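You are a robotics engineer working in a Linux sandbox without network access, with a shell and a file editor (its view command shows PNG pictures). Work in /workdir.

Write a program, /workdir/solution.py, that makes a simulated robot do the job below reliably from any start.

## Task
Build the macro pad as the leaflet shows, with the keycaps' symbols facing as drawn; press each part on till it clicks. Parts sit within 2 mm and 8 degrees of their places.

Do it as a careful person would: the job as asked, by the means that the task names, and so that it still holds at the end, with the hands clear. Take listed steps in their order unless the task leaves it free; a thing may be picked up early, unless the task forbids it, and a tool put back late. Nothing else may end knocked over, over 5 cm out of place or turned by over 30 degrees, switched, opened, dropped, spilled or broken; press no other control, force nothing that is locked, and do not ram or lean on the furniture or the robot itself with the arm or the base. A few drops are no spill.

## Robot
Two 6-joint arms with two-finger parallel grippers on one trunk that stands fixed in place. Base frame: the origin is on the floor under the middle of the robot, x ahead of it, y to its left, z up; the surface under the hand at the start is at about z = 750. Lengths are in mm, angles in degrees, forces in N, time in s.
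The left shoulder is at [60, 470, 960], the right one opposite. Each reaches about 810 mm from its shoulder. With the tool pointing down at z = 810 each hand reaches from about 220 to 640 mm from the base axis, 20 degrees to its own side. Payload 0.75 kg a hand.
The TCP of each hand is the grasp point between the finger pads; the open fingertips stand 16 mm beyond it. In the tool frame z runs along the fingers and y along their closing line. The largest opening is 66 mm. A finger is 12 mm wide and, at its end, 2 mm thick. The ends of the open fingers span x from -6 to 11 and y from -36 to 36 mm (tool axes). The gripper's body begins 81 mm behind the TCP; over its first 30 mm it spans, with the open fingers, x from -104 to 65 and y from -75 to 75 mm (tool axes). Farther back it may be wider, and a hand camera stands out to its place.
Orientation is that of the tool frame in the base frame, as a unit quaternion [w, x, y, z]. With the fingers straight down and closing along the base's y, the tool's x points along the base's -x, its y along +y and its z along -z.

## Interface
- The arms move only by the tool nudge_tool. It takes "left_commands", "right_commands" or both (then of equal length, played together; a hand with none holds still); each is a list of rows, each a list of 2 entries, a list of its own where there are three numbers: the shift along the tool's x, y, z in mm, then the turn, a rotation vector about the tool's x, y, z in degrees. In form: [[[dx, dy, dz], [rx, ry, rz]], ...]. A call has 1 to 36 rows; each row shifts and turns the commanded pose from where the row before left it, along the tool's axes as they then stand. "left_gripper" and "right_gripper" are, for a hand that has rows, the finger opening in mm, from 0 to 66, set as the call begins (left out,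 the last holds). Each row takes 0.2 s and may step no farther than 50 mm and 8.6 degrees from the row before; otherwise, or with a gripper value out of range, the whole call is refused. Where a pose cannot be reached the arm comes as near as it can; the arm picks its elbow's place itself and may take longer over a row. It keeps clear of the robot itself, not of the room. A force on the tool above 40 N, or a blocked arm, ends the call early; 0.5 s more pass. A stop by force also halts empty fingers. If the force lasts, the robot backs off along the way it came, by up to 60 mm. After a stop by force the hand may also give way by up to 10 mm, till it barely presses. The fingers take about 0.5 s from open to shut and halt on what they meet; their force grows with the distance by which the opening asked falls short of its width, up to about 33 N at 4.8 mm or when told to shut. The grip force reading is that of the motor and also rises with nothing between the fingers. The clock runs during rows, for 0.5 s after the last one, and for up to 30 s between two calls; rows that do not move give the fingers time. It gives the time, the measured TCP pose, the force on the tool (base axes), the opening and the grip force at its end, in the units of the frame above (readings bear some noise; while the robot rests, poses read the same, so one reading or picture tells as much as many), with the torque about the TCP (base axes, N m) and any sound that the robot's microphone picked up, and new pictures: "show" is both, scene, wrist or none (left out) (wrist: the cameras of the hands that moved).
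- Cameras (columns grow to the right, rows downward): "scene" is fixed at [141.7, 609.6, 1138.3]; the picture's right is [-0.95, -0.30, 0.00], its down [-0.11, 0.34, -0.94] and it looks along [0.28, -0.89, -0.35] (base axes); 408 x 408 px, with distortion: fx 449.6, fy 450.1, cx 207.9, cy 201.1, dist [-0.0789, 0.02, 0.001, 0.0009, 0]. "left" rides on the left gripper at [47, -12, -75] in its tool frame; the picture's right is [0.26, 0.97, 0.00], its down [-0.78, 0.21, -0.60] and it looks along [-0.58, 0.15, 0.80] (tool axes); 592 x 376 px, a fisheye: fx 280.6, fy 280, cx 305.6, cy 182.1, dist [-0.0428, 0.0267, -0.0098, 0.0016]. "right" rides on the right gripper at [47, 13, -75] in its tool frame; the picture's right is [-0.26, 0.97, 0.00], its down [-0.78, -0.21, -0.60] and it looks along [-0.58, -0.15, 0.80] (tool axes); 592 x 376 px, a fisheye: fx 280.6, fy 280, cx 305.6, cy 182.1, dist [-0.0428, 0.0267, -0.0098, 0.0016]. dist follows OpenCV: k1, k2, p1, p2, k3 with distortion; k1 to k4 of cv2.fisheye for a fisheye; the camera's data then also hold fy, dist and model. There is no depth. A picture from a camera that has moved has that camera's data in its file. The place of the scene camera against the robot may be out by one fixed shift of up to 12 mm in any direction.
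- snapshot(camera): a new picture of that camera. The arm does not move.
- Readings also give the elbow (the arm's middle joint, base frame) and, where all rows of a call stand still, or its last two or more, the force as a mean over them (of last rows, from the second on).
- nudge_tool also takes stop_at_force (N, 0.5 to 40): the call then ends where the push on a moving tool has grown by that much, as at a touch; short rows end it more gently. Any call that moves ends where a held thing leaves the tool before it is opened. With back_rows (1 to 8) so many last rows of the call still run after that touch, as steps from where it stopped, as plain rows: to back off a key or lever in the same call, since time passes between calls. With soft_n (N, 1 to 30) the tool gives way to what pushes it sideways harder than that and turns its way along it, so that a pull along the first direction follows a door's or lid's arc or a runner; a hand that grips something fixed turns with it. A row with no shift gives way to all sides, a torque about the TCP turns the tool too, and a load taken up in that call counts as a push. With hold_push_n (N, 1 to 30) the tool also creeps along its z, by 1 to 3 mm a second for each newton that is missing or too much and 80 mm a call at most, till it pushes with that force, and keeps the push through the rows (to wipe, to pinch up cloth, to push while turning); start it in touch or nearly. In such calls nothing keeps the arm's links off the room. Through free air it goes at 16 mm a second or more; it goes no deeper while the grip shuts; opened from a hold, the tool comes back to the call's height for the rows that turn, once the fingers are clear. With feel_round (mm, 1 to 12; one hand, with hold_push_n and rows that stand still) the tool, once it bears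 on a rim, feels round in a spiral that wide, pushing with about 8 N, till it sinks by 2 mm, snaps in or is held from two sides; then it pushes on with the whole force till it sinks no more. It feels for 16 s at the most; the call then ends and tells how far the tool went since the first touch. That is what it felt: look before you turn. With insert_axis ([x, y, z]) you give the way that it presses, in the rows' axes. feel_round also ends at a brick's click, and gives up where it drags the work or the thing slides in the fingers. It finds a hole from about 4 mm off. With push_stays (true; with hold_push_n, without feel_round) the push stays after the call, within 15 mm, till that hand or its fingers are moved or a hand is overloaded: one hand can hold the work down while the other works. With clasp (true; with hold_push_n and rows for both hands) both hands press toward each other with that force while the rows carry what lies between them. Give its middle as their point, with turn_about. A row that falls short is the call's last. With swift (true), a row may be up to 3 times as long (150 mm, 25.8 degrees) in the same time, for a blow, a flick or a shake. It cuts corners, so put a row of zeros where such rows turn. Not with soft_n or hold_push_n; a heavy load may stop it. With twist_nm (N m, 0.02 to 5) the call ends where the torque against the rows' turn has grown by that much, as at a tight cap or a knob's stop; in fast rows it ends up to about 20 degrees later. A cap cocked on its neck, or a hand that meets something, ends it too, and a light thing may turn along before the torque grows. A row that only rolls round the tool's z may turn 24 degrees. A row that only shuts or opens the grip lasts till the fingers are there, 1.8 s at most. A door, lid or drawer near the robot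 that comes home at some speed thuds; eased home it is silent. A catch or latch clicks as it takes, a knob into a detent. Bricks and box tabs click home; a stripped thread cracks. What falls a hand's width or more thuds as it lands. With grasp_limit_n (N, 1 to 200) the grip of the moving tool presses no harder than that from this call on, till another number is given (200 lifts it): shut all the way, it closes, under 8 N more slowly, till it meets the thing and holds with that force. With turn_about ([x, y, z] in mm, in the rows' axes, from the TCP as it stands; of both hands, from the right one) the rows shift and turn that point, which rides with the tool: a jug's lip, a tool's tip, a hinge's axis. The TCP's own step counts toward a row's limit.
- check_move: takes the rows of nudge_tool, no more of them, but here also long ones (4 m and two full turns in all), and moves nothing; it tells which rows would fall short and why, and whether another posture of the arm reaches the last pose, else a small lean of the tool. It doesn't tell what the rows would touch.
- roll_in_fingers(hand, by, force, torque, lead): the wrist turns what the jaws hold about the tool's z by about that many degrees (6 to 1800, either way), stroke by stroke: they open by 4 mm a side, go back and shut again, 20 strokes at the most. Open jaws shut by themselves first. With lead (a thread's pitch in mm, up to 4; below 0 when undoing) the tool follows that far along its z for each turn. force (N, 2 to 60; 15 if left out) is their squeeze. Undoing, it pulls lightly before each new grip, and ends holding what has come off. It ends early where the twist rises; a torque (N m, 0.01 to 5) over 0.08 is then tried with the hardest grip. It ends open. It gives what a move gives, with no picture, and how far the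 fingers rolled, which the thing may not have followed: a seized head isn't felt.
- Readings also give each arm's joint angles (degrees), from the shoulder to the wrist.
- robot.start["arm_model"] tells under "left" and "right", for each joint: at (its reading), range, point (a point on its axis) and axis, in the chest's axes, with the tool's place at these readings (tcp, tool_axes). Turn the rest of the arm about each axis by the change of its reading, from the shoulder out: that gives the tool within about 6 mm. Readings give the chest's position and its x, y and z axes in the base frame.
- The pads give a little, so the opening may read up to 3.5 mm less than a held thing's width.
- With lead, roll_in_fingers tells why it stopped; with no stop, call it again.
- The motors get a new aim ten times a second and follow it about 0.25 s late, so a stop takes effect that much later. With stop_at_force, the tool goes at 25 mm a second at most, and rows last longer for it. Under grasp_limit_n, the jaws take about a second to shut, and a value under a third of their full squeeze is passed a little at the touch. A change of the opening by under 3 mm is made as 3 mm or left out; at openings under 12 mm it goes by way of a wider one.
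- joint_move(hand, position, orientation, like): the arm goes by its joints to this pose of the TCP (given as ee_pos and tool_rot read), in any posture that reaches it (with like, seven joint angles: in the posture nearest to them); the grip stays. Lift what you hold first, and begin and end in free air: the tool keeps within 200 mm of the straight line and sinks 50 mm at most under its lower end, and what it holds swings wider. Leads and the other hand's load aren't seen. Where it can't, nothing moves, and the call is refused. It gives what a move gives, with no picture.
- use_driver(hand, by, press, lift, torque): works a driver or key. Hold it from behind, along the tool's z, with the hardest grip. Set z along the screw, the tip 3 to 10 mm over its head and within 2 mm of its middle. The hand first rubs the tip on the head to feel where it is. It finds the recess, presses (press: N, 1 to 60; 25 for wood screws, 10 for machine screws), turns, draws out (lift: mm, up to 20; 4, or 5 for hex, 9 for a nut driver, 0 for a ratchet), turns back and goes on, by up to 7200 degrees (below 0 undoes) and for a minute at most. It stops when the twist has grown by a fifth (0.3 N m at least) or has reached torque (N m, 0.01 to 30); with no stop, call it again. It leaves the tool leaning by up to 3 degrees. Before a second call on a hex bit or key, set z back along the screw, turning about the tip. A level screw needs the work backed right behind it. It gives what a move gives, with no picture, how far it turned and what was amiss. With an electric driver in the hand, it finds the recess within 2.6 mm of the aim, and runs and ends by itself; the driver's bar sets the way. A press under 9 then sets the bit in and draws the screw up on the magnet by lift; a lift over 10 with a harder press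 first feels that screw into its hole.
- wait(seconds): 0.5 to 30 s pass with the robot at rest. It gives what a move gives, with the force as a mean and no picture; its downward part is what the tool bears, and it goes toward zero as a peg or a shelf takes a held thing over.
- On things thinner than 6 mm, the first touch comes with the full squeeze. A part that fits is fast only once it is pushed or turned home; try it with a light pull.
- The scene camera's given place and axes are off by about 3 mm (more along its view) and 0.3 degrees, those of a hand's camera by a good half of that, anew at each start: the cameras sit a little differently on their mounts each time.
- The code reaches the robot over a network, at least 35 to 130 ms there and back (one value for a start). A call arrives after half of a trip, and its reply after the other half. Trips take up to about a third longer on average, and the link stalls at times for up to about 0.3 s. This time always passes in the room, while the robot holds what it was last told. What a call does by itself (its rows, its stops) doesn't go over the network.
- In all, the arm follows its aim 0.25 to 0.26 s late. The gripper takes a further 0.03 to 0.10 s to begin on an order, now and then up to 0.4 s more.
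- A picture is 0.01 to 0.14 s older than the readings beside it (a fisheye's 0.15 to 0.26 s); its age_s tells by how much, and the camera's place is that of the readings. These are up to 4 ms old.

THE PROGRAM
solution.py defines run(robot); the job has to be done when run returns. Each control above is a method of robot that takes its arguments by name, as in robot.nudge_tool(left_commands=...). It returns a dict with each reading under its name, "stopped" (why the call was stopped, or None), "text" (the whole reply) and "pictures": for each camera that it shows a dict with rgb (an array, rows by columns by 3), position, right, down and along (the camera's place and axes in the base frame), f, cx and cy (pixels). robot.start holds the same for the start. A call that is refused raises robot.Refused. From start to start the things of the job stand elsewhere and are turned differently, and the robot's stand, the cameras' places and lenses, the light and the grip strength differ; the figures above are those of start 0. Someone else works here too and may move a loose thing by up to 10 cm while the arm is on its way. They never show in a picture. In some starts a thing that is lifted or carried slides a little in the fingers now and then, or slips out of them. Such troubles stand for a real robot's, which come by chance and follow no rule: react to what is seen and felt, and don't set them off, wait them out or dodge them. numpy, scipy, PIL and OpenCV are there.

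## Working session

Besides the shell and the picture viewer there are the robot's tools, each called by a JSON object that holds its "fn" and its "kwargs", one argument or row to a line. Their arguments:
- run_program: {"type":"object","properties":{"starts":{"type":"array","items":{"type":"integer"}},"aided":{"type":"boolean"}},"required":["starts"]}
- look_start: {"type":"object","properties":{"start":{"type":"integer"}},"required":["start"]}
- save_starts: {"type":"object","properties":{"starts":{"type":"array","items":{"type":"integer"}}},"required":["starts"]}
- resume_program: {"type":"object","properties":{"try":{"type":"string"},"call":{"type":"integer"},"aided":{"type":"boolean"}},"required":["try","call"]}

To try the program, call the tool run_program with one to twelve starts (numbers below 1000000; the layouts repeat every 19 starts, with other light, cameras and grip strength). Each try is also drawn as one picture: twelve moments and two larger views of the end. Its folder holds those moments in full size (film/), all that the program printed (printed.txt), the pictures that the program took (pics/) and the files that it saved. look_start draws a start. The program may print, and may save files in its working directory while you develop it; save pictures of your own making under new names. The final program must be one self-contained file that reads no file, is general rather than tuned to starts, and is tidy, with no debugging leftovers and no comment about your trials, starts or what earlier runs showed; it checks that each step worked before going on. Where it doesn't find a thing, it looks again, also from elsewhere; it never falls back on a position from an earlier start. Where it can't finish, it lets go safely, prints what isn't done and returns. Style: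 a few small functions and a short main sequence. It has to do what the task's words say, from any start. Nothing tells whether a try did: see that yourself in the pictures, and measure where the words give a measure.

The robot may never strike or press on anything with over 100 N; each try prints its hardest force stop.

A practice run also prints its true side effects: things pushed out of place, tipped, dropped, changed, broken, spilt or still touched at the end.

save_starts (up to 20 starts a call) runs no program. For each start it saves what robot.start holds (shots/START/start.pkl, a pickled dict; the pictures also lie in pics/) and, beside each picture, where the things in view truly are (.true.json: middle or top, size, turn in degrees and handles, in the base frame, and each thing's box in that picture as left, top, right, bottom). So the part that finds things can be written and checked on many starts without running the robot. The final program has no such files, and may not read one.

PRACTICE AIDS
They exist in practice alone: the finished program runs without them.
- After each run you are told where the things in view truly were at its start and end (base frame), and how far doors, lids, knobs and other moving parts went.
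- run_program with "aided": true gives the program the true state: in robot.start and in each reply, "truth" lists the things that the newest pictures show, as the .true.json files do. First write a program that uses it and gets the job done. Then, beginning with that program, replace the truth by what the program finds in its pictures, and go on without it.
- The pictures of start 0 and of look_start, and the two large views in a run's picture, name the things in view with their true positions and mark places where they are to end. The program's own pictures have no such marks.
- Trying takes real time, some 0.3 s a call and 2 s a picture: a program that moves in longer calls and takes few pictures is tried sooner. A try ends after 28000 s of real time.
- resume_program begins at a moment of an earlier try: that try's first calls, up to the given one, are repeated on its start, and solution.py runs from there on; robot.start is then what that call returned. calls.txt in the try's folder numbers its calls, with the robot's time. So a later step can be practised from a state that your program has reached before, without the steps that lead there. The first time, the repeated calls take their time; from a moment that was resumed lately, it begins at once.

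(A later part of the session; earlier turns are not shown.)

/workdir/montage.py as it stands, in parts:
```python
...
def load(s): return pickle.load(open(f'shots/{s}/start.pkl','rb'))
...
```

View /workdir/start0/pics/000_scene.png

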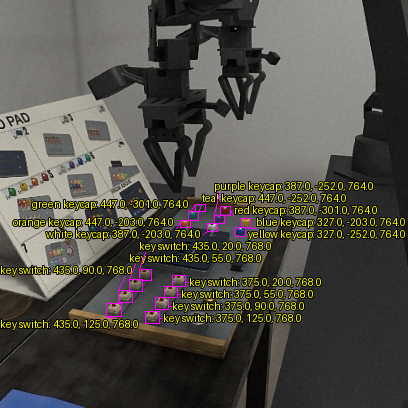

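View /workdir/start0/pics/000_right.png

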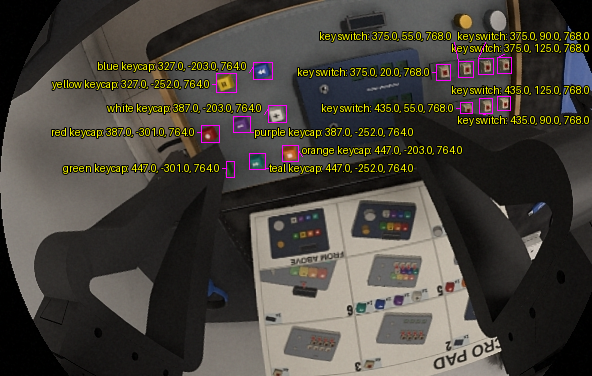

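```bash
cd /workdir && ls runs/015_start0 && cat runs/015_start0/printed.txt | cut -c1-260 && cat shots/0/pics/000_right.true.json | head -80
```

```text
a0.png
a1.png
a2.png
a3.png
b0.png
b1.png
b2.png
b3.png
c0.png
c1.png
c2.png
c3.png
calls.txt
film
film.png
log.pkl
pics
printed.txt
solution.py
mount 0.92 [ 0.62  1.13 -2.69 -0.04  0.09 -0.08]
===== 3 7 (0, 0)
  look 0.86 707 [ 2.26  1.72  2.32 -0.82  2.29  3.95]
  settle 3 [[0.7, -2.6, -15.8], [0.3, 0.3, -1.7], [0.6, 0.5, -0.6], [0.0, 0.9, 0.3]]
tip [-0.05 -3.95  6.69]
opening 14.0 33.1
  look 0.84 587 [ 2.94  1.85  2.35 -0.98  2.42  3.96]
  inhand 0.82 65 [435.52  19.67 759.42   0.42   8.3   -0.05] truth ('key switch', [437.0, 20.0, 771.0], -92.0, 9, [760.0, 781.0])
  settle 13 [[-1.7, 2.3, 0.1], [-1.6, 2.2, 0.4], [0.8, 0.2, 3.5], [1.3, -0.4, 3.5], [2.4, -1.9, 3.4], [1.9, -1.8, 0.3], [-3.5, 1.3, -4.3], [-2.8, 1.4, -3.1], [-0.4, -0.7, 1.5], [-0.4, -0.8, 1.6], [0.1, -1.2, 2.0], [2.0, -1.0, 2.4], [1.0, 0.5, -0.8], [0.4, 1.1,
tip [-0.29 -4.35  9.34]
opening 12.9 33.3
  look 0.86 556 [ 2.71  1.75  2.24 -0.95  2.41  4.02]
  inhand 0.82 56 [434.67  19.74 758.95  -1.34   1.17  -0.52] truth ('key switch', [435.0, 20.0, 768.0], -91.0, 0, [759.0, 777.0])
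  look 0.92 363 [ 1.61  1.7   2.48 -0.94  2.37  3.53]
  inhand 0.87 55 [397.8  -94.36 780.98  -0.88   1.56  -1.56] truth ('key switch', [399.0, -95.0, 790.0], -91.0, 0, [781.0, 799.0])
  settle 13 [[3.1, -0.8, -7.0], [-0.1, 1.2, -1.2], [-0.3, 1.2, -1.2], [0.9, -0.1, 3.7], [0.8, 0.0, 4.3], [1.6, -1.4, 3.9], [-1.0, -2.7, -0.7], [-4.8, -0.7, -3.1], [-2.6, -1.0, 1.5], [-2.5, -1.0, 1.4], [-1.0, -0.1, 1.4], [6.3, 3.9, 1.3], [6.5, 2.2, 1.3], [-1.4,
hover [ 3.02  0.13 13.18 -0.94  1.29 -0.98] [-6.1, 9.1, -0.9] 12.9
4 [ 2.05  1.61 11.16 -0.48  1.46 -1.03] [-4.5, 6.3, 3.0] 12.9
7 [ 0.06  4.21  4.74  0.03  1.94 -1.24] [-4.7, 5.7, 4.6] 12.9
10 [ 0.62  2.88  4.86 -0.31  1.81 -1.04] [-3.1, 4.9, 13.6] 12.9
15 [ 0.63  2.48  4.67 -0.56  2.03 -1.1 ] [-6.6, 10.3, 18.7] 12.9
20 [ 0.63  2.38  4.57 -0.56  2.03 -1.1 ] [-1.5, 3.2, 23.8] 12.9
25 [ 0.5   2.41  4.47 -0.48  2.11 -1.12] [5.1, -5.0, 29.2] 12.9
30 [ 0.57  2.38  4.07 -0.56  2.15 -1.3 ] [1.6, -2.5, 34.3] 12.9
  look 0.85 412 [ 2.85  0.33  2.85 -0.78  2.67  3.85]
  inhand 0.95 55 [402.76 -93.82 772.39   0.6    0.95  -0.4 ] truth ('key switch', [402.0, -93.0, 782.0], -90.0, 2, [773.0, 791.0])
  look 0.78 488 [ 2.44 -0.28  3.03 -0.54  2.33  3.69]
('key switch', [400.0, -94.0, 778.0], -90.0, 0, [769.0, 787.0])
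0.975 [ 0.31 -0.22  4.72  0.61 -0.53 -0.19]
===== 2 8 (0.8, 0)
  look 0.66 491 [ 2.34  2.03  3.52 -1.86  1.4   4.25]
  settle 13 [[0.5, -3.2, -16.9], [0.7, 0.1, -1.3], [1.0, 1.8, -0.6], [-0.7, 0.6, 0.1], [-1.0, 0.3, 0.1], [-1.0, 0.3, 0.1], [-0.6, 0.0, 1.1], [0.6, -1.0, 2.4], [1.4, -1.7, 2.8], [2.5, -2.5, 1.8], [-0.5, 0.3, -1.4], [-0.6, 0.7, -1.8], [-1.2, 1.5, -2.4], [-0.3, 0
tip [-0.17 -2.84  6.93]
opening 14.4 33.4
  look 0.63 371 [ 3.04  1.77  3.14 -1.59  1.61  4.41]
  inhand 0.89 64 [435.24  55.19 758.87  -0.65   1.09   0.52] truth ('key switch', [435.0, 56.0, 769.0], -90.0, 4, [760.0, 779.0])
  look 0.82 500 [ 3.33 -0.66  3.3  -0.23  2.44  3.72]
  inhand 0.98 62 [398.73 -77.7  782.32   0.25   6.73  -0.65] truth ('key switch', [399.0, -76.0, 791.0], -91.0, 4, [782.0, 801.0])
  settle 13 [[2.7, 1.7, -8.3], [-0.9, 3.0, -3.3], [-0.2, 1.1, 0.7], [-0.2, 1.0, 0.6], [0.6, -0.5, 0.9], [0.7, -0.5, 0.9], [1.7, -1.5, 0.5], [-2.1, -1.9, -4.1], [-2.2, -0.8, -0.8], [-0.5, 1.4, -1.1], [-0.7, 1.2, 0.7], [-0.8, 1.3, 0.7], [0.1, -0.5, 0.8], [2.2, -
hover [-2.36  0.22  4.69 -1.41  5.96 -0.26] [0.5, -1.4, -1.5] 14.4
4 [-2.86  0.01  4.5  -1.43  5.98 -0.18] [-1.7, 2.7, 3.8] 14.4
7 [-2.88  0.09  4.5  -1.51  6.01 -0.36] [-1.6, 1.3, 6.8] 14.4
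10 [-2.93  0.19  4.5  -1.49  6.15 -0.48] [-0.6, -1.9, 6.6] 14.4
15 [-2.93  0.14  4.42 -1.67  6.17 -0.4 ] [1.6, -2.6, 14.4] 14.4
20 [-2.95  0.16  4.31 -1.59  6.25 -0.42] [1.9, -2.5, 18.7] 14.4
25 [-3.2   0.36  4.31 -1.59  6.36 -0.62] [-2.9, 1.8, 24.0] 14.4
30 [-3.18  0.34  4.22 -1.67  6.32 -0.45] [-2.6, 2.4, 30.3] 14.4
  look 0.7 513 [ 4.04 -0.62  3.22 -0.18  2.57  3.63]
  inhand 0.94 62 [398.53 -75.73 772.52  -0.55   5.42  -0.62] truth ('key switch', [398.0, -73.0, 782.0], -91.0, 5, [772.0, 791.0])
  look 0.68 583 [ 3.94 -1.13  3.04 -0.18  2.58  3.73]
('key switch', [399.0, -74.0, 778.0], -90.0, 0, [769.0, 787.0])
0.9545454545454546 [-0.61 -0.38  3.96  0.71  3.03 -0.12]
===== 1 7 (0, 0.8)
  look 0.82 356 [ 3.8   1.45  1.8  -1.32  2.25  4.05]
  settle 7 [[-1.1, -0.1, -19.2], [1.2, -2.1, 0.5], [0.4, -0.2, 0.2], [0.4, -0.0, 0.2], [-0.4, 0.3, 0.2], [-0.5, 0.2, 0.2], [-0.5, 0.5, 0.2], [-0.2, 1.0, 0.3]]
tip [ 0.26 -3.96  6.69]
opening 14.4 33.4
  look 0.79 285 [ 3.93  1.37  1.71 -1.1   2.38  4.27]
  inhand 0.89 65 [434.3   91.34 758.66   1.79   3.05  -0.73] truth ('key switch', [434.0, 91.0, 769.0], -91.0, 2, [759.0, 778.0])
  look 0.71 640 [ 5.42 -1.64  3.18 -0.22  2.45  3.39]
  inhand 0.95 65 [402.81 -58.24 784.32   2.44   2.64  -1.69] truth ('key switch', [400.0, -56.0, 793.0], -91.0, 3, [783.0, 802.0])
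  settle 13 [[-2.0, 2.2, -10.3], [-2.4, 3.1, -4.3], [0.5, 0.7, 2.7], [0.5, 0.7, 2.9], [0.6, 0.6, 2.9], [1.8, -1.7, 2.8], [2.9, -3.9, 1.6], [-2.1, -2.3, -1.4], [-3.3, -1.9, -2.6], [-2.8, 1.7, -4.2], [-3.0, 1.9, -1.5], [-1.9, -0.3, 0.1], [-0.9, -1.2, 0.1], [-0.6
hover [-0.55  2.2   6.25  1.44  2.47 -0.39] [-6.1, 9.3, 3.1] 14.4
4 [-0.83  2.38  6.24  1.7   2.38 -0.44] [2.5, -2.2, 3.1] 14.4
7 [-0.75  2.3   5.95  1.44  2.42 -0.54] [1.7, -1.1, 9.5] 14.4
10 [-0.8   2.34  5.95  1.26  2.59 -0.51] [5.4, -6.3, 10.4] 14.4
15 [-1.17  2.57  5.45  1.35  2.81 -0.65] [2.7, -4.0, 14.7] 14.4
20 [-2.42  3.67  3.24  1.66  2.93 -0.86] [4.7, -5.0, 21.2] 14.0
25 [-2.47  3.72  3.15  1.5   3.08 -0.9 ] [3.4, -4.0, 28.1] 14.0
30 [-2.37  3.62  3.05  1.5   3.08 -0.9 ] [8.0, -8.3, 35.1] 14.0
  look 0.34 714 [ 7.36 -0.2   3.94 -0.22  2.69  3.92]
  inhand 0.92 63 [401.37 -52.02 773.06   2.07  -4.82  -0.79] truth ('key switch', [396.0, -51.0, 781.0], -90.0, 7, [771.0, 791.0])
  look 0.44 805 [ 7.87 -1.13  3.52  0.35  2.7   2.8 ]
('key switch', [396.0, -50.0, 778.0], -88.0, 0, [769.0, 787.0])
0.8933333333333333 [ 0.3   4.86  4.59  1.8  -0.09  0.83]
===== 0 8 (-1.3, 0)
  look 0.88 304 [ 6.97  0.24  1.97 -0.93  2.46  3.71]
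  settle 12 [[-2.0, 0.4, -15.9], [1.5, 0.3, -2.2], [1.3, -1.4, 1.3], [-1.0, -0.2, 1.0], [-1.0, -0.1, 1.0], [-0.1, 0.5, 0.9], [0.6, -0.1, 1.0], [1.8, -0.9, 1.7], [3.5, -1.7, 1.8], [-0.3, 1.0, -2.6], [-1.1, 2.6, -3.8], [-0.1, 2.2, -2.0], [-0.2, -1.0, -0.2]]
tip [ 0.2  -2.03  8.22]
opening 14.4 33.2
  look 0.79 233 [ 6.81  0.61  1.99 -0.91  2.34  3.91]
  inhand 0.94 62 [434.48 125.78 759.72   1.56   3.72   0.99] truth ('key switch', [431.0, 127.0, 769.0], -89.0, 2, [760.0, 778.0])
  look 0.37 770 [ 7.92  1.43  2.02 -1.47  3.75  4.54]
  inhand 0.89 62 [402.05 -36.5  782.79   1.95   4.6    1.23] truth ('key switch', [398.0, -37.0, 792.0], -90.0, 2, [783.0, 801.0])
  settle 6 [[-2.6, -1.4, -8.7], [-1.6, -1.1, -2.9], [-3.1, -1.6, -2.2], [-4.0, -1.4, -0.4], [-4.4, -1.3, 0.1], [-4.7, -1.8, 0.4], [-4.6, -2.1, 0.6]]
hover [3.28 2.09 5.58 3.   3.31 1.89] [-0.4, 7.9, 4.8] 14.4
4 [2.23 2.44 5.17 3.16 3.33 1.37] [-4.0, 3.2, 3.2] 14.4
7 [2.32 2.34 5.07 3.14 3.44 1.76] [0.6, -0.6, 7.6] 14.4
10 [2.32 2.28 4.98 2.98 3.44 1.76] [5.6, -5.3, 10.7] 14.4
15 [2.27 2.38 4.78 2.97 3.59 1.71] [2.3, -3.8, 14.9] 14.4
20 [2.17 2.43 4.79 2.82 3.59 1.71] [1.7, -1.9, 20.1] 14.4
25 [1.91 2.82 4.7  2.81 3.84 1.97] [-2.0, 0.5, 24.9] 14.4
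30 [0.77 5.09 1.26 3.3  4.52 1.94] [4.0, -4.7, 29.2] 14.4
  look 0.37 781 [ 7.82  2.25  2.12 -1.87  3.42  4.98]
  inhand 0.95 60 [402.5  -33.22 771.26   1.42  -0.62   2.09] truth ('key switch', [397.0, -34.0, 782.0], -89.0, 0, [773.0, 791.0])
  look 0.38 861 [ 7.96  1.99  1.96 -1.73  3.73  4.76]
('key switch', [397.0, -34.0, 782.0], -89.0, 0, [773.0, 791.0])
0.9024390243902439 [1.41 4.25 4.53 0.49 1.54 1.76]
{"time_s": 0.0, "things": [{"name": "key switch", "centre": [435.0, 125.0, 768.0], "size": [16.0, 16.0, 18.0], "yaw": -90.0, "tilt": 0, "foot_top_z": [759.0, 777.0], "box": [497, 96, 510, 110]}, {"name": "key switch", "centre": [435.0, 90.0, 768.0], "size": [16.0, 16.0, 18.0], "yaw": -90.0, "tilt": 0, "foot_top_z": [759.0, 777.0], "box": [479, 98, 492, 113]}, {"name": "key switch", "centre": [435.0, 55.0, 768.0], "size": [16.0, 16.0, 18.0], "yaw": -90.0, "tilt": 0, "foot_top_z": [759.0, 777.0], "box": [460, 102, 472, 113]}, {"name": "key switch", "centre": [435.0, 20.0, 768.0], "size": [16.0, 16.0, 18.0], "yaw": -90.0, "tilt": 0, "foot_top_z": [759.0, 777.0]}, {"name": "key switch", "centre": [375.0, 125.0, 768.0], "size": [16.0, 16.0, 18.0], "yaw": -90.0, "tilt": 0, "foot_top_z": [759.0, 777.0], "box": [497, 57, 511, 73]}, {"name": "key switch", "centre": [375.0, 90.0, 768.0], "size": [16.0, 16.0, 18.0], "yaw": -90.0, "tilt": 0, "foot_top_z": [759.0, 777.0], "box": [478, 58, 493, 74]}, {"name": "key switch", "centre": [375.0, 55.0, 768.0], "size": [16.0, 16.0, 18.0], "yaw": -90.0, "tilt": 0, "foot_top_z": [759.0, 777.0], "box": [458, 61, 473, 77]}, {"name": "key switch", "centre": [375.0, 20.0, 768.0], "size": [16.0, 16.0, 18.0], "yaw": -90.0, "tilt": 0, "foot_top_z": [759.0, 777.0], "box": [436, 64, 450, 80]}, {"name": "red keycap", "centre": [387.0, -301.0, 764.0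], "size": [18.0, 18.0, 12.0], "yaw": -90.0, "tilt": 0, "foot_top_z": [758.0, 769.0], "box": [201, 125, 219, 142]}, {"name": "orange keycap", "centre": [447.0, -203.0, 764.0], "size": [18.0, 18.0, 12.0], "yaw": -90.0, "tilt": 0, "foot_top_z": [758.0, 769.0], "box": [282, 145, 298, 161]}, {"name": "yellow keycap", "centre": [327.0, -252.0, 764.0], "size": [18.0, 18.0, 12.0], "yaw": -90.0, "tilt": 0, "foot_top_z": [758.0, 769.0], "box": [216, 73, 236, 92]}, {"name": "green keycap", "centre": [447.0, -301.0, 764.0], "size": [18.0, 18.0, 12.0], "yaw": -90.0, "tilt": 0, "foot_top_z": [758.0, 769.0], "box": [226, 161, 234, 177]}, {"name": "teal keycap", "centre": [447.0, -252.0, 764.0], "size": [18.0, 18.0, 12.0], "yaw": -90.0, "tilt": 0, "foot_top_z": [758.0, 769.0], "box": [249, 153, 265, 169]}, {"name": "blue keycap", "centre": [327.0, -203.0, 764.0], "size": [18.0, 18.0, 12.0], "yaw": -90.0, "tilt": 0, "foot_top_z": [758.0, 769.0], "box": [253, 62, 272, 79]}, {"name": "purple keycap", "centre": [387.0, -252.0, 764.0], "size": [18.0, 18.0, 12.0], "yaw": -90.0, "tilt": 0, "foot_top_z": [758.0, 769.0], "box": [233, 116, 250, 132]}, {"name": "white keycap", "centre": [387.0, -203.0, 764.0], "size": [18.0, 18.0, 12.0], "yaw": -90.0, "tilt": 0, "foot_top_z": [758.0, 769.0], "box": [268, 105, 286, 122]}]}
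```

```bash
cd /workdir && cat t3.py; for r in 012_start0 013_start0 014_start0; do echo == $r; cat runs/$r/solution.py | head -60; done; head -30 runs/015_start0/calls.txt | cut -c1-200; tail -3 runs/015_start0/calls.txt | cut -c1-200
```

```text
from core import *
import pickle,sys
L=pickle.load(open(sys.argv[1]+'/log.pkl','rb'))
st=pickle.load(open('shots/0/start.pkl','rb'));ch={h:Chain(st['arm_model'][h]) for h in('left','right')}
print(ch['left'].range.T)
for i,e in enumerate(L[int(sys.argv[2]):int(sys.argv[3])]):
    if 'rep' not in e: print('pic');continue
    r=e['rep'];h=e['h'];q=np.array(r[h+'_joint angles'])[J6];c,ok=ch[h].inverse(e['C'],q)
    print(i+int(sys.argv[2]),r['clock'],np.array(r[h+'_ee_pos']),np.array(r[h+'_ee_pos'])-e['C'][:3,3],q,c-q,ok,r[h+'_contact_force'],[l for l in r['text'].split('\n') if not l.startswith(('left_','right_','clock','chest'))])
== 012_start0
import sys,pickle,time
sys.path.insert(0,'/workdir')
from core import *
def run(robot):
    r=Hand(robot,'right');l=Hand(robot,'left')
    r.go(pose([300,-280,970],DOWN))
    S=side('left',30);X=pose([420,20,850],S)
    l.go(X,grip=20);q0=l.joints(X);J=l.chain.forward(q0)[1]
    err=lambda:l.read()[:3,3]-X[:3,3]
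    fk=lambda dq:l.chain.forward(q0+dq)[0]
    def stat(name,E,t0): E=np.array(E);print(name,'mean',E.mean(0),'sd',E.std(0),'real',round(time.time()-t0,1),'clock',l.reply['clock']);print(E.T)
    for name,up,down in [('B fast',[8,8],[4,0]),('B slow',[4,8,8],[6,4,3,2,1,.5,0]),('B vslow',[4,8,8],list(np.arange(6,-.1,-.4)))]:
        E=[];t0=time.time()
        for i in range(8):
            l.play([shifted(X,[0,0,z]) for z in up+down]);E.append(err())
        stat(name,E,t0)
    for name,amp,dec,n in [('C a',1.5,.8,10),('C b',1.2,.9,20)]:
        E=[];t0=time.time();u=np.array([.35,.9,.6,.6,.6,.6])
        for i in range(8):
            l.play([fk(np.array([0,-.35,0,0,0,0])+u*amp*(-dec)**k) for k in range(n)]+[fk(np.array([0,-.35,0,0,0,0]))]);E.append(err())
        stat(name,E,t0)
    for name,d in [('diag',np.array([1,1,1,1,1,1.]))]:
        E=[];t0=time.time()
        for i in range(8):
            l.play([fk(-d*np.array([.5,1,1,1,1,1])*a) for a in (1,2,2,1.5,1,.6,.3,0)]);E.append(err())
        stat(name,E,t0)
    for j,off in [(0,.12),(0,-.12),(1,.15),(1,-.8),(2,.25),(2,-.25),(3,.2),(4,.2),(4,-.2)]:
        q=l.joints();c=q+[0,-.35,0,0,0,0];c[j]=q[j]+off;p=l.read()[:3,3];t0=time.time()
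        l.play([l.chain.forward(c)[0]]*25);print('creep',j,off,l.read()[:3,3]-p,'unit',J[:3,j],l.joints()-q,round(time.time()-t0,1))
== 013_start0
import sys,pickle,time
sys.path.insert(0,'/workdir')
from core import *
def run(robot):
    r=Hand(robot,'right');l=Hand(robot,'left');rng=np.random.default_rng(0)
    X={l:pose([420,60,850],side('left',30)),r:pose([420,-150,850],side('right',30))}
    l.go(pose([300,250,970],DOWN));r.go(X[r],grip=20);l.go(X[l],grip=20)
    q0={h:h.joints(X[h]) for h in X};out=[]
    def both(dqs):
        k={}
        for h in X:
            rows=[]
            for dq in dqs:
                A=h.chain.forward(q0[h]+dq)[0];d=untwist(inv(h.aim)@A);rows.append([d[:3].tolist(),d[3:].tolist()]);h.aim=A
            k[h.side+'_commands']=rows
        l.reply=r.reply=robot.nudge_tool(**k)
    u=-np.array([.4,1,.7,.8,.8,.8])
    for name,prof in [('step',[2,2,0]),('fast',[2,2,1,0]),('med',[2,2,1.5,1,.6,.3,0]),('slow',[1.6,1.6,1.4,1.2,1,.8,.6,.4,.2,0]),('step',[2,2,0])]:
        E={h:[] for h in X}
        for i in range(10):
            t=rng.uniform(-.15,.15,6)
            both([t+u*a for a in prof])
            for h in X:
                J=h.chain.forward(q0[h])[1];Jt=np.vstack([np.degrees(J[:3])/1000,J[3:]])
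                tau=Jt.T@np.r_[h.get('contact_force'),h.get('wrist_torque')]
                E[h].append(np.r_[h.joints()-q0[h]-t,gap(h.read(),h.chain.forward(q0[h]+t)[0])[:3],tau])
        for h in X: e=np.array(E[h]);print(name,h.side,'mean',e.mean(0),'\n      sd',e.std(0));out.append(e)
    np.save('e.npy',out)
== 014_start0
import sys,pickle,time
sys.path.insert(0,'/workdir')
from core import *
def run(robot):
    r=Hand(robot,'right');l=Hand(robot,'left');rng=np.random.default_rng(0)
    X={l:pose([420,60,850],side('left',30)),r:pose([420,-150,850],side('right',30))}
    l.go(pose([300,250,970],DOWN));r.go(X[r],grip=20);l.go(X[l],grip=20)
    q0={h:h.joints(X[h]) for h in X};out=[]
    def both(dqs):
        k={}
        for h in X:
            A=h.chain.forward(q0[h]+dqs[h])[0];d=untwist(inv(h.aim)@A);h.aim=A
            k[h.side+'_commands']=[[d[:3].tolist(),d[3:].tolist()]]
        l.reply=r.reply=robot.nudge_tool(**k)
        out.append([np.r_[dqs[h],h.joints()-q0[h],(h.read()-X[h])[:3,3]] for h in X])
    tri=list(np.arange(0,1.2,.08))+list(np.arange(1.2,-1.2,-.08))+list(np.arange(-1.2,.8,.08))
    for a in tri: both({r:a*np.array([.5,1,1,0,0,0]),l:a*np.array([.6,0,0,0,0,0])})
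    np.save('e.npy',out)
    p=l.read()
    for i in range(3): l.reply=robot.nudge_tool(left_commands=[[[0,.04,0],[0,0,.04]]]*36);print(untwist(inv(p)@l.read()))
1 1.8 s nudge_tool
2 5.2 s nudge_tool
3 6.9 s nudge_tool
4 8.2 s nudge_tool
5 9.6 s nudge_tool
6 9.7 s snapshot
7 11.5 s nudge_tool
8 12.3 s nudge_tool
9 13.2 s nudge_tool
10 14.6 s nudge_tool
11 14.7 s snapshot
12 16.1 s nudge_tool
13 16.9 s nudge_tool
14 17.9 s nudge_tool
15 19.0 s nudge_tool
16 20.0 s nudge_tool
17 21.3 s nudge_tool
18 22.3 s nudge_tool
19 23.4 s nudge_tool
20 24.4 s nudge_tool
21 25.2 s nudge_tool
22 26.1 s nudge_tool
23 27.1 s nudge_tool
24 28.2 s nudge_tool
25 29.0 s nudge_tool
26 29.9 s nudge_tool
27 31.3 s nudge_tool
28 31.4 s snapshot
29 33.2 s nudge_tool
30 34.9 s nudge_tool
186 201.5 s nudge_tool
187 202.9 s nudge_tool
188 203.1 s snapshot
```

```bash
cd /workdir && cat runs/014_start0/printed.txt | cut -c1-250; cat runs/013_start0/printed.txt | cut -c1-250;  cat runs/012_start0/printed.txt | cut -c1-250; python -c "
import pickle
L=pickle.load(open('runs/015_start0/log.pkl','rb'))
for e in L[6:8]:
    if 'rep' in e: print({k:v for k,v in e['rep'].items() if k!='pictures' and k!='truth'})
"
```

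```text
[ 1.4   0.6  -0.23 -0.04  0.17  1.41]
[2.08 0.   0.4  0.05 0.17 2.95]
[ 2.15 -0.2   0.67  0.16  0.19  4.41]
step left mean [-0.14 -0.58 -0.36 -0.06 -0.01 -0.17  3.45 -1.04  7.45 -0.03 -1.69 -1.26  0.14 -0.4  -0.06] 
      sd [0.12 0.12 0.22 0.23 0.28 0.17 1.05 0.76 1.25 0.24 0.31 0.3  0.1  0.1  0.02]
step right mean [-0.06 -0.43 -0.36  0.18 -0.05 -0.32  3.04  1.54  5.64  0.08 -1.42 -1.14  0.13 -0.36 -0.09] 
      sd [0.18 0.2  0.31 0.23 0.23 0.41 1.1  1.18 1.05 0.24 0.24 0.37 0.09 0.15 0.03]
fast left mean [-0.11 -0.57 -0.31  0.09 -0.11 -0.22  3.2  -1.39  7.32 -0.1  -1.49 -1.2   0.12 -0.42 -0.05] 
      sd [0.09 0.09 0.21 0.19 0.21 0.26 0.47 0.73 0.51 0.32 0.3  0.31 0.09 0.11 0.03]
fast right mean [ 0.02 -0.42 -0.34 -0.04 -0.13 -0.03  2.84  1.57  5.2  -0.05 -1.49 -1.29  0.14 -0.41 -0.08] 
      sd [0.1  0.09 0.17 0.19 0.12 0.15 0.72 0.65 0.43 0.24 0.21 0.2  0.07 0.08 0.02]
med left mean [-0.29 -0.42 -0.48  0.21  0.06 -0.44  4.38 -0.78  6.95 -0.07 -1.51 -1.02  0.11 -0.3  -0.04] 
      sd [0.06 0.07 0.13 0.1  0.11 0.18 0.39 0.42 0.42 0.3  0.28 0.32 0.11 0.13 0.02]
med right mean [-0.13 -0.41 -0.47 -0.07  0.11 -0.07  3.46  0.93  5.74 -0.06 -1.28 -1.    0.09 -0.33 -0.08] 
      sd [0.07 0.1  0.1  0.19 0.17 0.27 0.59 0.43 0.84 0.22 0.28 0.32 0.07 0.12 0.03]
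slow left mean [-0.14 -0.11 -0.66  0.05 -0.   -0.2   3.96 -1.78  4.83 -0.07 -1.16 -0.49  0.09 -0.07  0.  ] 
      sd [0.11 0.1  0.12 0.12 0.24 0.22 0.63 0.91 0.56 0.2  0.42 0.7  0.11 0.33 0.06]
slow right mean [-0.08 -0.17 -0.53 -0.05  0.01 -0.06  3.46  1.28  4.09 -0.2  -1.44 -1.03  0.09 -0.28 -0.06] 
      sd [0.07 0.15 0.14 0.18 0.18 0.22 0.44 0.53 0.84 0.27 0.24 0.39 0.08 0.2  0.03]
step left mean [-0.02 -0.01 -0.85  0.08 -0.1  -0.42  4.1  -3.27  5.13  0.02 -1.54 -1.02  0.11 -0.28 -0.06] 
      sd [0.12 0.13 0.32 0.15 0.26 0.28 1.28 0.69 0.73 0.19 0.3  0.46 0.07 0.22 0.04]
step right mean [-0.04 -0.08 -0.63  0.01 -0.21 -0.29  4.42  1.93  3.94 -0.12 -1.46 -1.27  0.12 -0.45 -0.07] 
      sd [0.11 0.16 0.2  0.17 0.13 0.31 0.81 0.81 0.87 0.23 0.2  0.27 0.09 0.1  0.01]
B fast mean [-0.85 -1.52  4.21] sd [0.33 0.63 1.07] real 11.7 clock 17.0
[[-0.6 -0.3 -0.5 -1.2 -1.  -1.  -0.9 -1.3]
 [-2.4 -2.4 -2.1 -1.1 -1.3 -1.2 -1.  -0.7]
 [ 5.7  5.6  4.9  4.1  4.1  3.8  2.8  2.7]]
B slow mean [-0.66 -0.94  2.5 ] sd [0.15 0.17 0.34] real 23.4 clock 38.1
[[-0.5 -0.8 -0.8 -0.9 -0.6 -0.5 -0.7 -0.5]
 [-1.2 -1.  -1.  -0.9 -0.9 -1.1 -0.7 -0.7]
 [ 3.   2.8  2.7  2.6  2.5  2.4  2.   2. ]]
B vslow mean [-1.34  1.36  1.35] sd [0.41 1.29 0.22] real 35.7 clock 73.7
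[[-0.6 -0.9 -1.3 -1.7 -1.1 -1.8 -1.7 -1.6]
 [-0.4 -0.1  0.4  1.1  1.4  2.3  2.8  3.4]
 [ 1.8  1.4  1.2  1.3  1.4  1.   1.2  1.5]]
C a mean [-0.68  4.05  2.73] sd [0.81 0.73 1.44] real 26.4 clock 96.4
[[-1.4 -0.1 -0.8 -1.4 -1.9  0.4  0.4 -0.6]
 [ 3.7  4.3  4.3  2.9  4.9  5.2  3.8  3.3]
 [ 1.   2.1  0.8  2.6  2.1  3.9  5.1  4.2]]
C b mean [0.04 3.07 5.89] sd [0.73 0.55 0.66] real 41.6 clock 135.2
[[-0.1  0.3 -1.3 -0.7  0.3  1.1  0.8 -0.1]
 [ 3.2  3.   3.5  2.9  3.   3.5  3.7  1.8]
 [ 5.9  5.7  5.2  6.4  6.4  7.1  5.1  5.3]]
diag mean [ 3.91  1.48 11.92] sd [0.17 0.67 0.88] real 23.1 clock 153.2
[[ 3.9  4.1  3.7  3.9  4.1  4.   3.6  4. ]
 [ 1.7  1.6  2.1  2.4  0.6  0.7  2.   0.7]
 [11.  11.4 13.3 10.8 12.5 12.9 11.2 12.3]]
creep 0 0.12 [-1.7  1.1  0.1] unit [-7.85 -6.28 -0.  ] [-0.01 -0.13  0.12 -0.07  0.5   0.07] 5.6
creep 0 -0.12 [-0.2  1.6  0.4] unit [-7.85 -6.28 -0.  ] [-0.09 -0.14  0.08 -0.23  0.33 -0.12] 5.2
creep 1 0.15 [-0.7  1.8 -0.3] unit [-1.38  1.34 -9.98] [-0.06 -0.08  0.06 -0.34  0.46  0.17] 5.2
creep 1 -0.8 [-0.8  1.4  1.1] unit [-1.38  1.34 -9.98] [-0.02 -0.16 -0.08 -0.44  0.64  0.35] 5.5
creep 2 0.25 [-2.   2.2 -0.4] unit [-3.84  3.74 -5.9 ] [-0.07 -0.13  0.17 -0.12  0.72 -0.01] 6.1
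creep 2 -0.25 [-0.3  0.7  0.9] unit [-3.84  3.74 -5.9 ] [-0.04 -0.15  0.06 -0.07  0.2   0.07] 5.6
creep 3 0.2 [-1.2  1.1  0.8] unit [-1.1  -1.94  1.12] [-0.04 -0.11 -0.05 -0.11  0.64  0.12] 6.1
creep 4 0.2 [-0.4  1.7  0.8] unit [-3.13  1.33 -0.77] [-0.15 -0.1  -0.08 -0.1   0.66  0.18] 5.7
creep 4 -0.2 [0.4 2.4 0.5] unit [-3.13  1.33 -0.77] [-0.23 -0.12  0.04 -0.1   0.49 -0.05] 5.6
{'stopped': None, 'text': "clock: 11.5\nleft_ee_pos: [432.5, 22.2, 780.2]\nleft_tool_rot: [-0.17, -0.657, 0.712, -0.182]\nleft_contact_force: [-7.0, 7.2, 3.2]\nleft_wrist_torque: [0.17, 0.09, -0.11]\nleft_opening: 24.2\nleft_finger_force: 0.1\nleft_joint angles: [43.3, 47.4, 0.0, 75.7, 32.6, 41.1, 106.7]\nleft_elbow: [250.0, 291.0, 1119.0]\nright_ee_pos: [300.2, -279.3, 969.3]\nright_tool_rot: [-0.004, -0.001, 1.0, -0.002]\nright_contact_force: [3.7, 3.2, 0.0]\nright_wrist_torque: [-0.15, 0.07, 0.0]\nright_opening: 65.9\nright_finger_force: 0.0\nright_joint angles: [38.4, -6.7, 0.0, 115.3, 0.1, 71.8, 38.2]\nright_elbow: [79.0, -455.0, 1265.1]\nleft joints allow a turn about the tool's z of: [280.0, -70.0]\nchest position: [-0.1, 0.1, 960.0]\nchest axes: [[1.0, 0.0, 0.0], [0.0, 1.0, 0.0], [0.0, 0.0, 1.0]]", 'clock': 11.5, 'left_ee_pos': [432.5, 22.2, 780.2], 'left_tool_rot': [-0.17, -0.657, 0.712, -0.182], 'left_contact_force': [-7.0, 7.2, 3.2], 'left_wrist_torque': [0.17, 0.09, -0.11], 'left_opening': 24.2, 'left_finger_force': 0.1, 'left_joint angles': [43.3, 47.4, 0.0, 75.7, 32.6, 41.1, 106.7], 'left_elbow': [250.0, 291.0, 1119.0], 'right_ee_pos': [300.2, -279.3, 969.3], 'right_tool_rot': [-0.004, -0.001, 1.0, -0.002], 'right_contact_force': [3.7, 3.2, 0.0], 'right_wrist_torque': [-0.15, 0.07, 0.0], 'right_opening': 65.9, 'right_finger_force': 0.0, 'right_joint angles': [38.4, -6.7, 0.0, 115.3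, 0.1, 71.8, 38.2], 'right_elbow': [79.0, -455.0, 1265.1], "left joints allow a turn about the tool's z of": [280.0, -70.0], 'chest position': [-0.1, 0.1, 960.0], 'chest axes': [[1.0, 0.0, 0.0], [0.0, 1.0, 0.0], [0.0, 0.0, 1.0]]}
{'stopped': None, 'text': "clock: 12.3\nleft_ee_pos: [432.3, 22.1, 779.1]\nleft_tool_rot: [-0.171, -0.656, 0.712, -0.182]\nleft_contact_force: [-6.5, 5.6, 3.3]\nleft_wrist_torque: [0.15, 0.13, -0.13]\nleft_opening: 24.2\nleft_finger_force: 0.1\nleft_joint angles: [43.3, 47.6, 0.0, 75.6, 32.7, 41.0, 106.6]\nleft_elbow: [250.1, 291.1, 1118.1]\nright_ee_pos: [300.2, -279.3, 969.3]\nright_tool_rot: [-0.004, -0.001, 1.0, -0.002]\nright_contact_force: [3.5, 3.0, 0.5]\nright_wrist_torque: [-0.15, 0.08, -0.01]\nright_opening: 65.9\nright_finger_force: 0.1\nright_joint angles: [38.4, -6.7, 0.0, 115.3, 0.1, 71.8, 38.2]\nright_elbow: [79.0, -455.0, 1265.1]\nleft joints allow a turn about the tool's z of: [280.0, -70.0]\nchest position: [-0.1, 0.1, 960.0]\nchest axes: [[1.0, 0.0, 0.0], [0.0, 1.0, 0.0], [0.0, 0.0, 1.0]]", 'clock': 12.3, 'left_ee_pos': [432.3, 22.1, 779.1], 'left_tool_rot': [-0.171, -0.656, 0.712, -0.182], 'left_contact_force': [-6.5, 5.6, 3.3], 'left_wrist_torque': [0.15, 0.13, -0.13], 'left_opening': 24.2, 'left_finger_force': 0.1, 'left_joint angles': [43.3, 47.6, 0.0, 75.6, 32.7, 41.0, 106.6], 'left_elbow': [250.1, 291.1, 1118.1], 'right_ee_pos': [300.2, -279.3, 969.3], 'right_tool_rot': [-0.004, -0.001, 1.0, -0.002], 'right_contact_force': [3.5, 3.0, 0.5], 'right_wrist_torque': [-0.15, 0.08, -0.01], 'right_opening': 65.9, 'right_finger_force': 0.1, 'right_joint angles': [38.4, -6.7, 0.0, 115.3, 0.1, 71.8, 38.2], 'right_elbow': [79.0, -455.0, 1265.1], "left joints allow a turn about the tool's z of": [280.0, -70.0], 'chest position': [-0.1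, 0.1, 960.0], 'chest axes': [[1.0, 0.0, 0.0], [0.0, 1.0, 0.0], [0.0, 0.0, 1.0]]}
```

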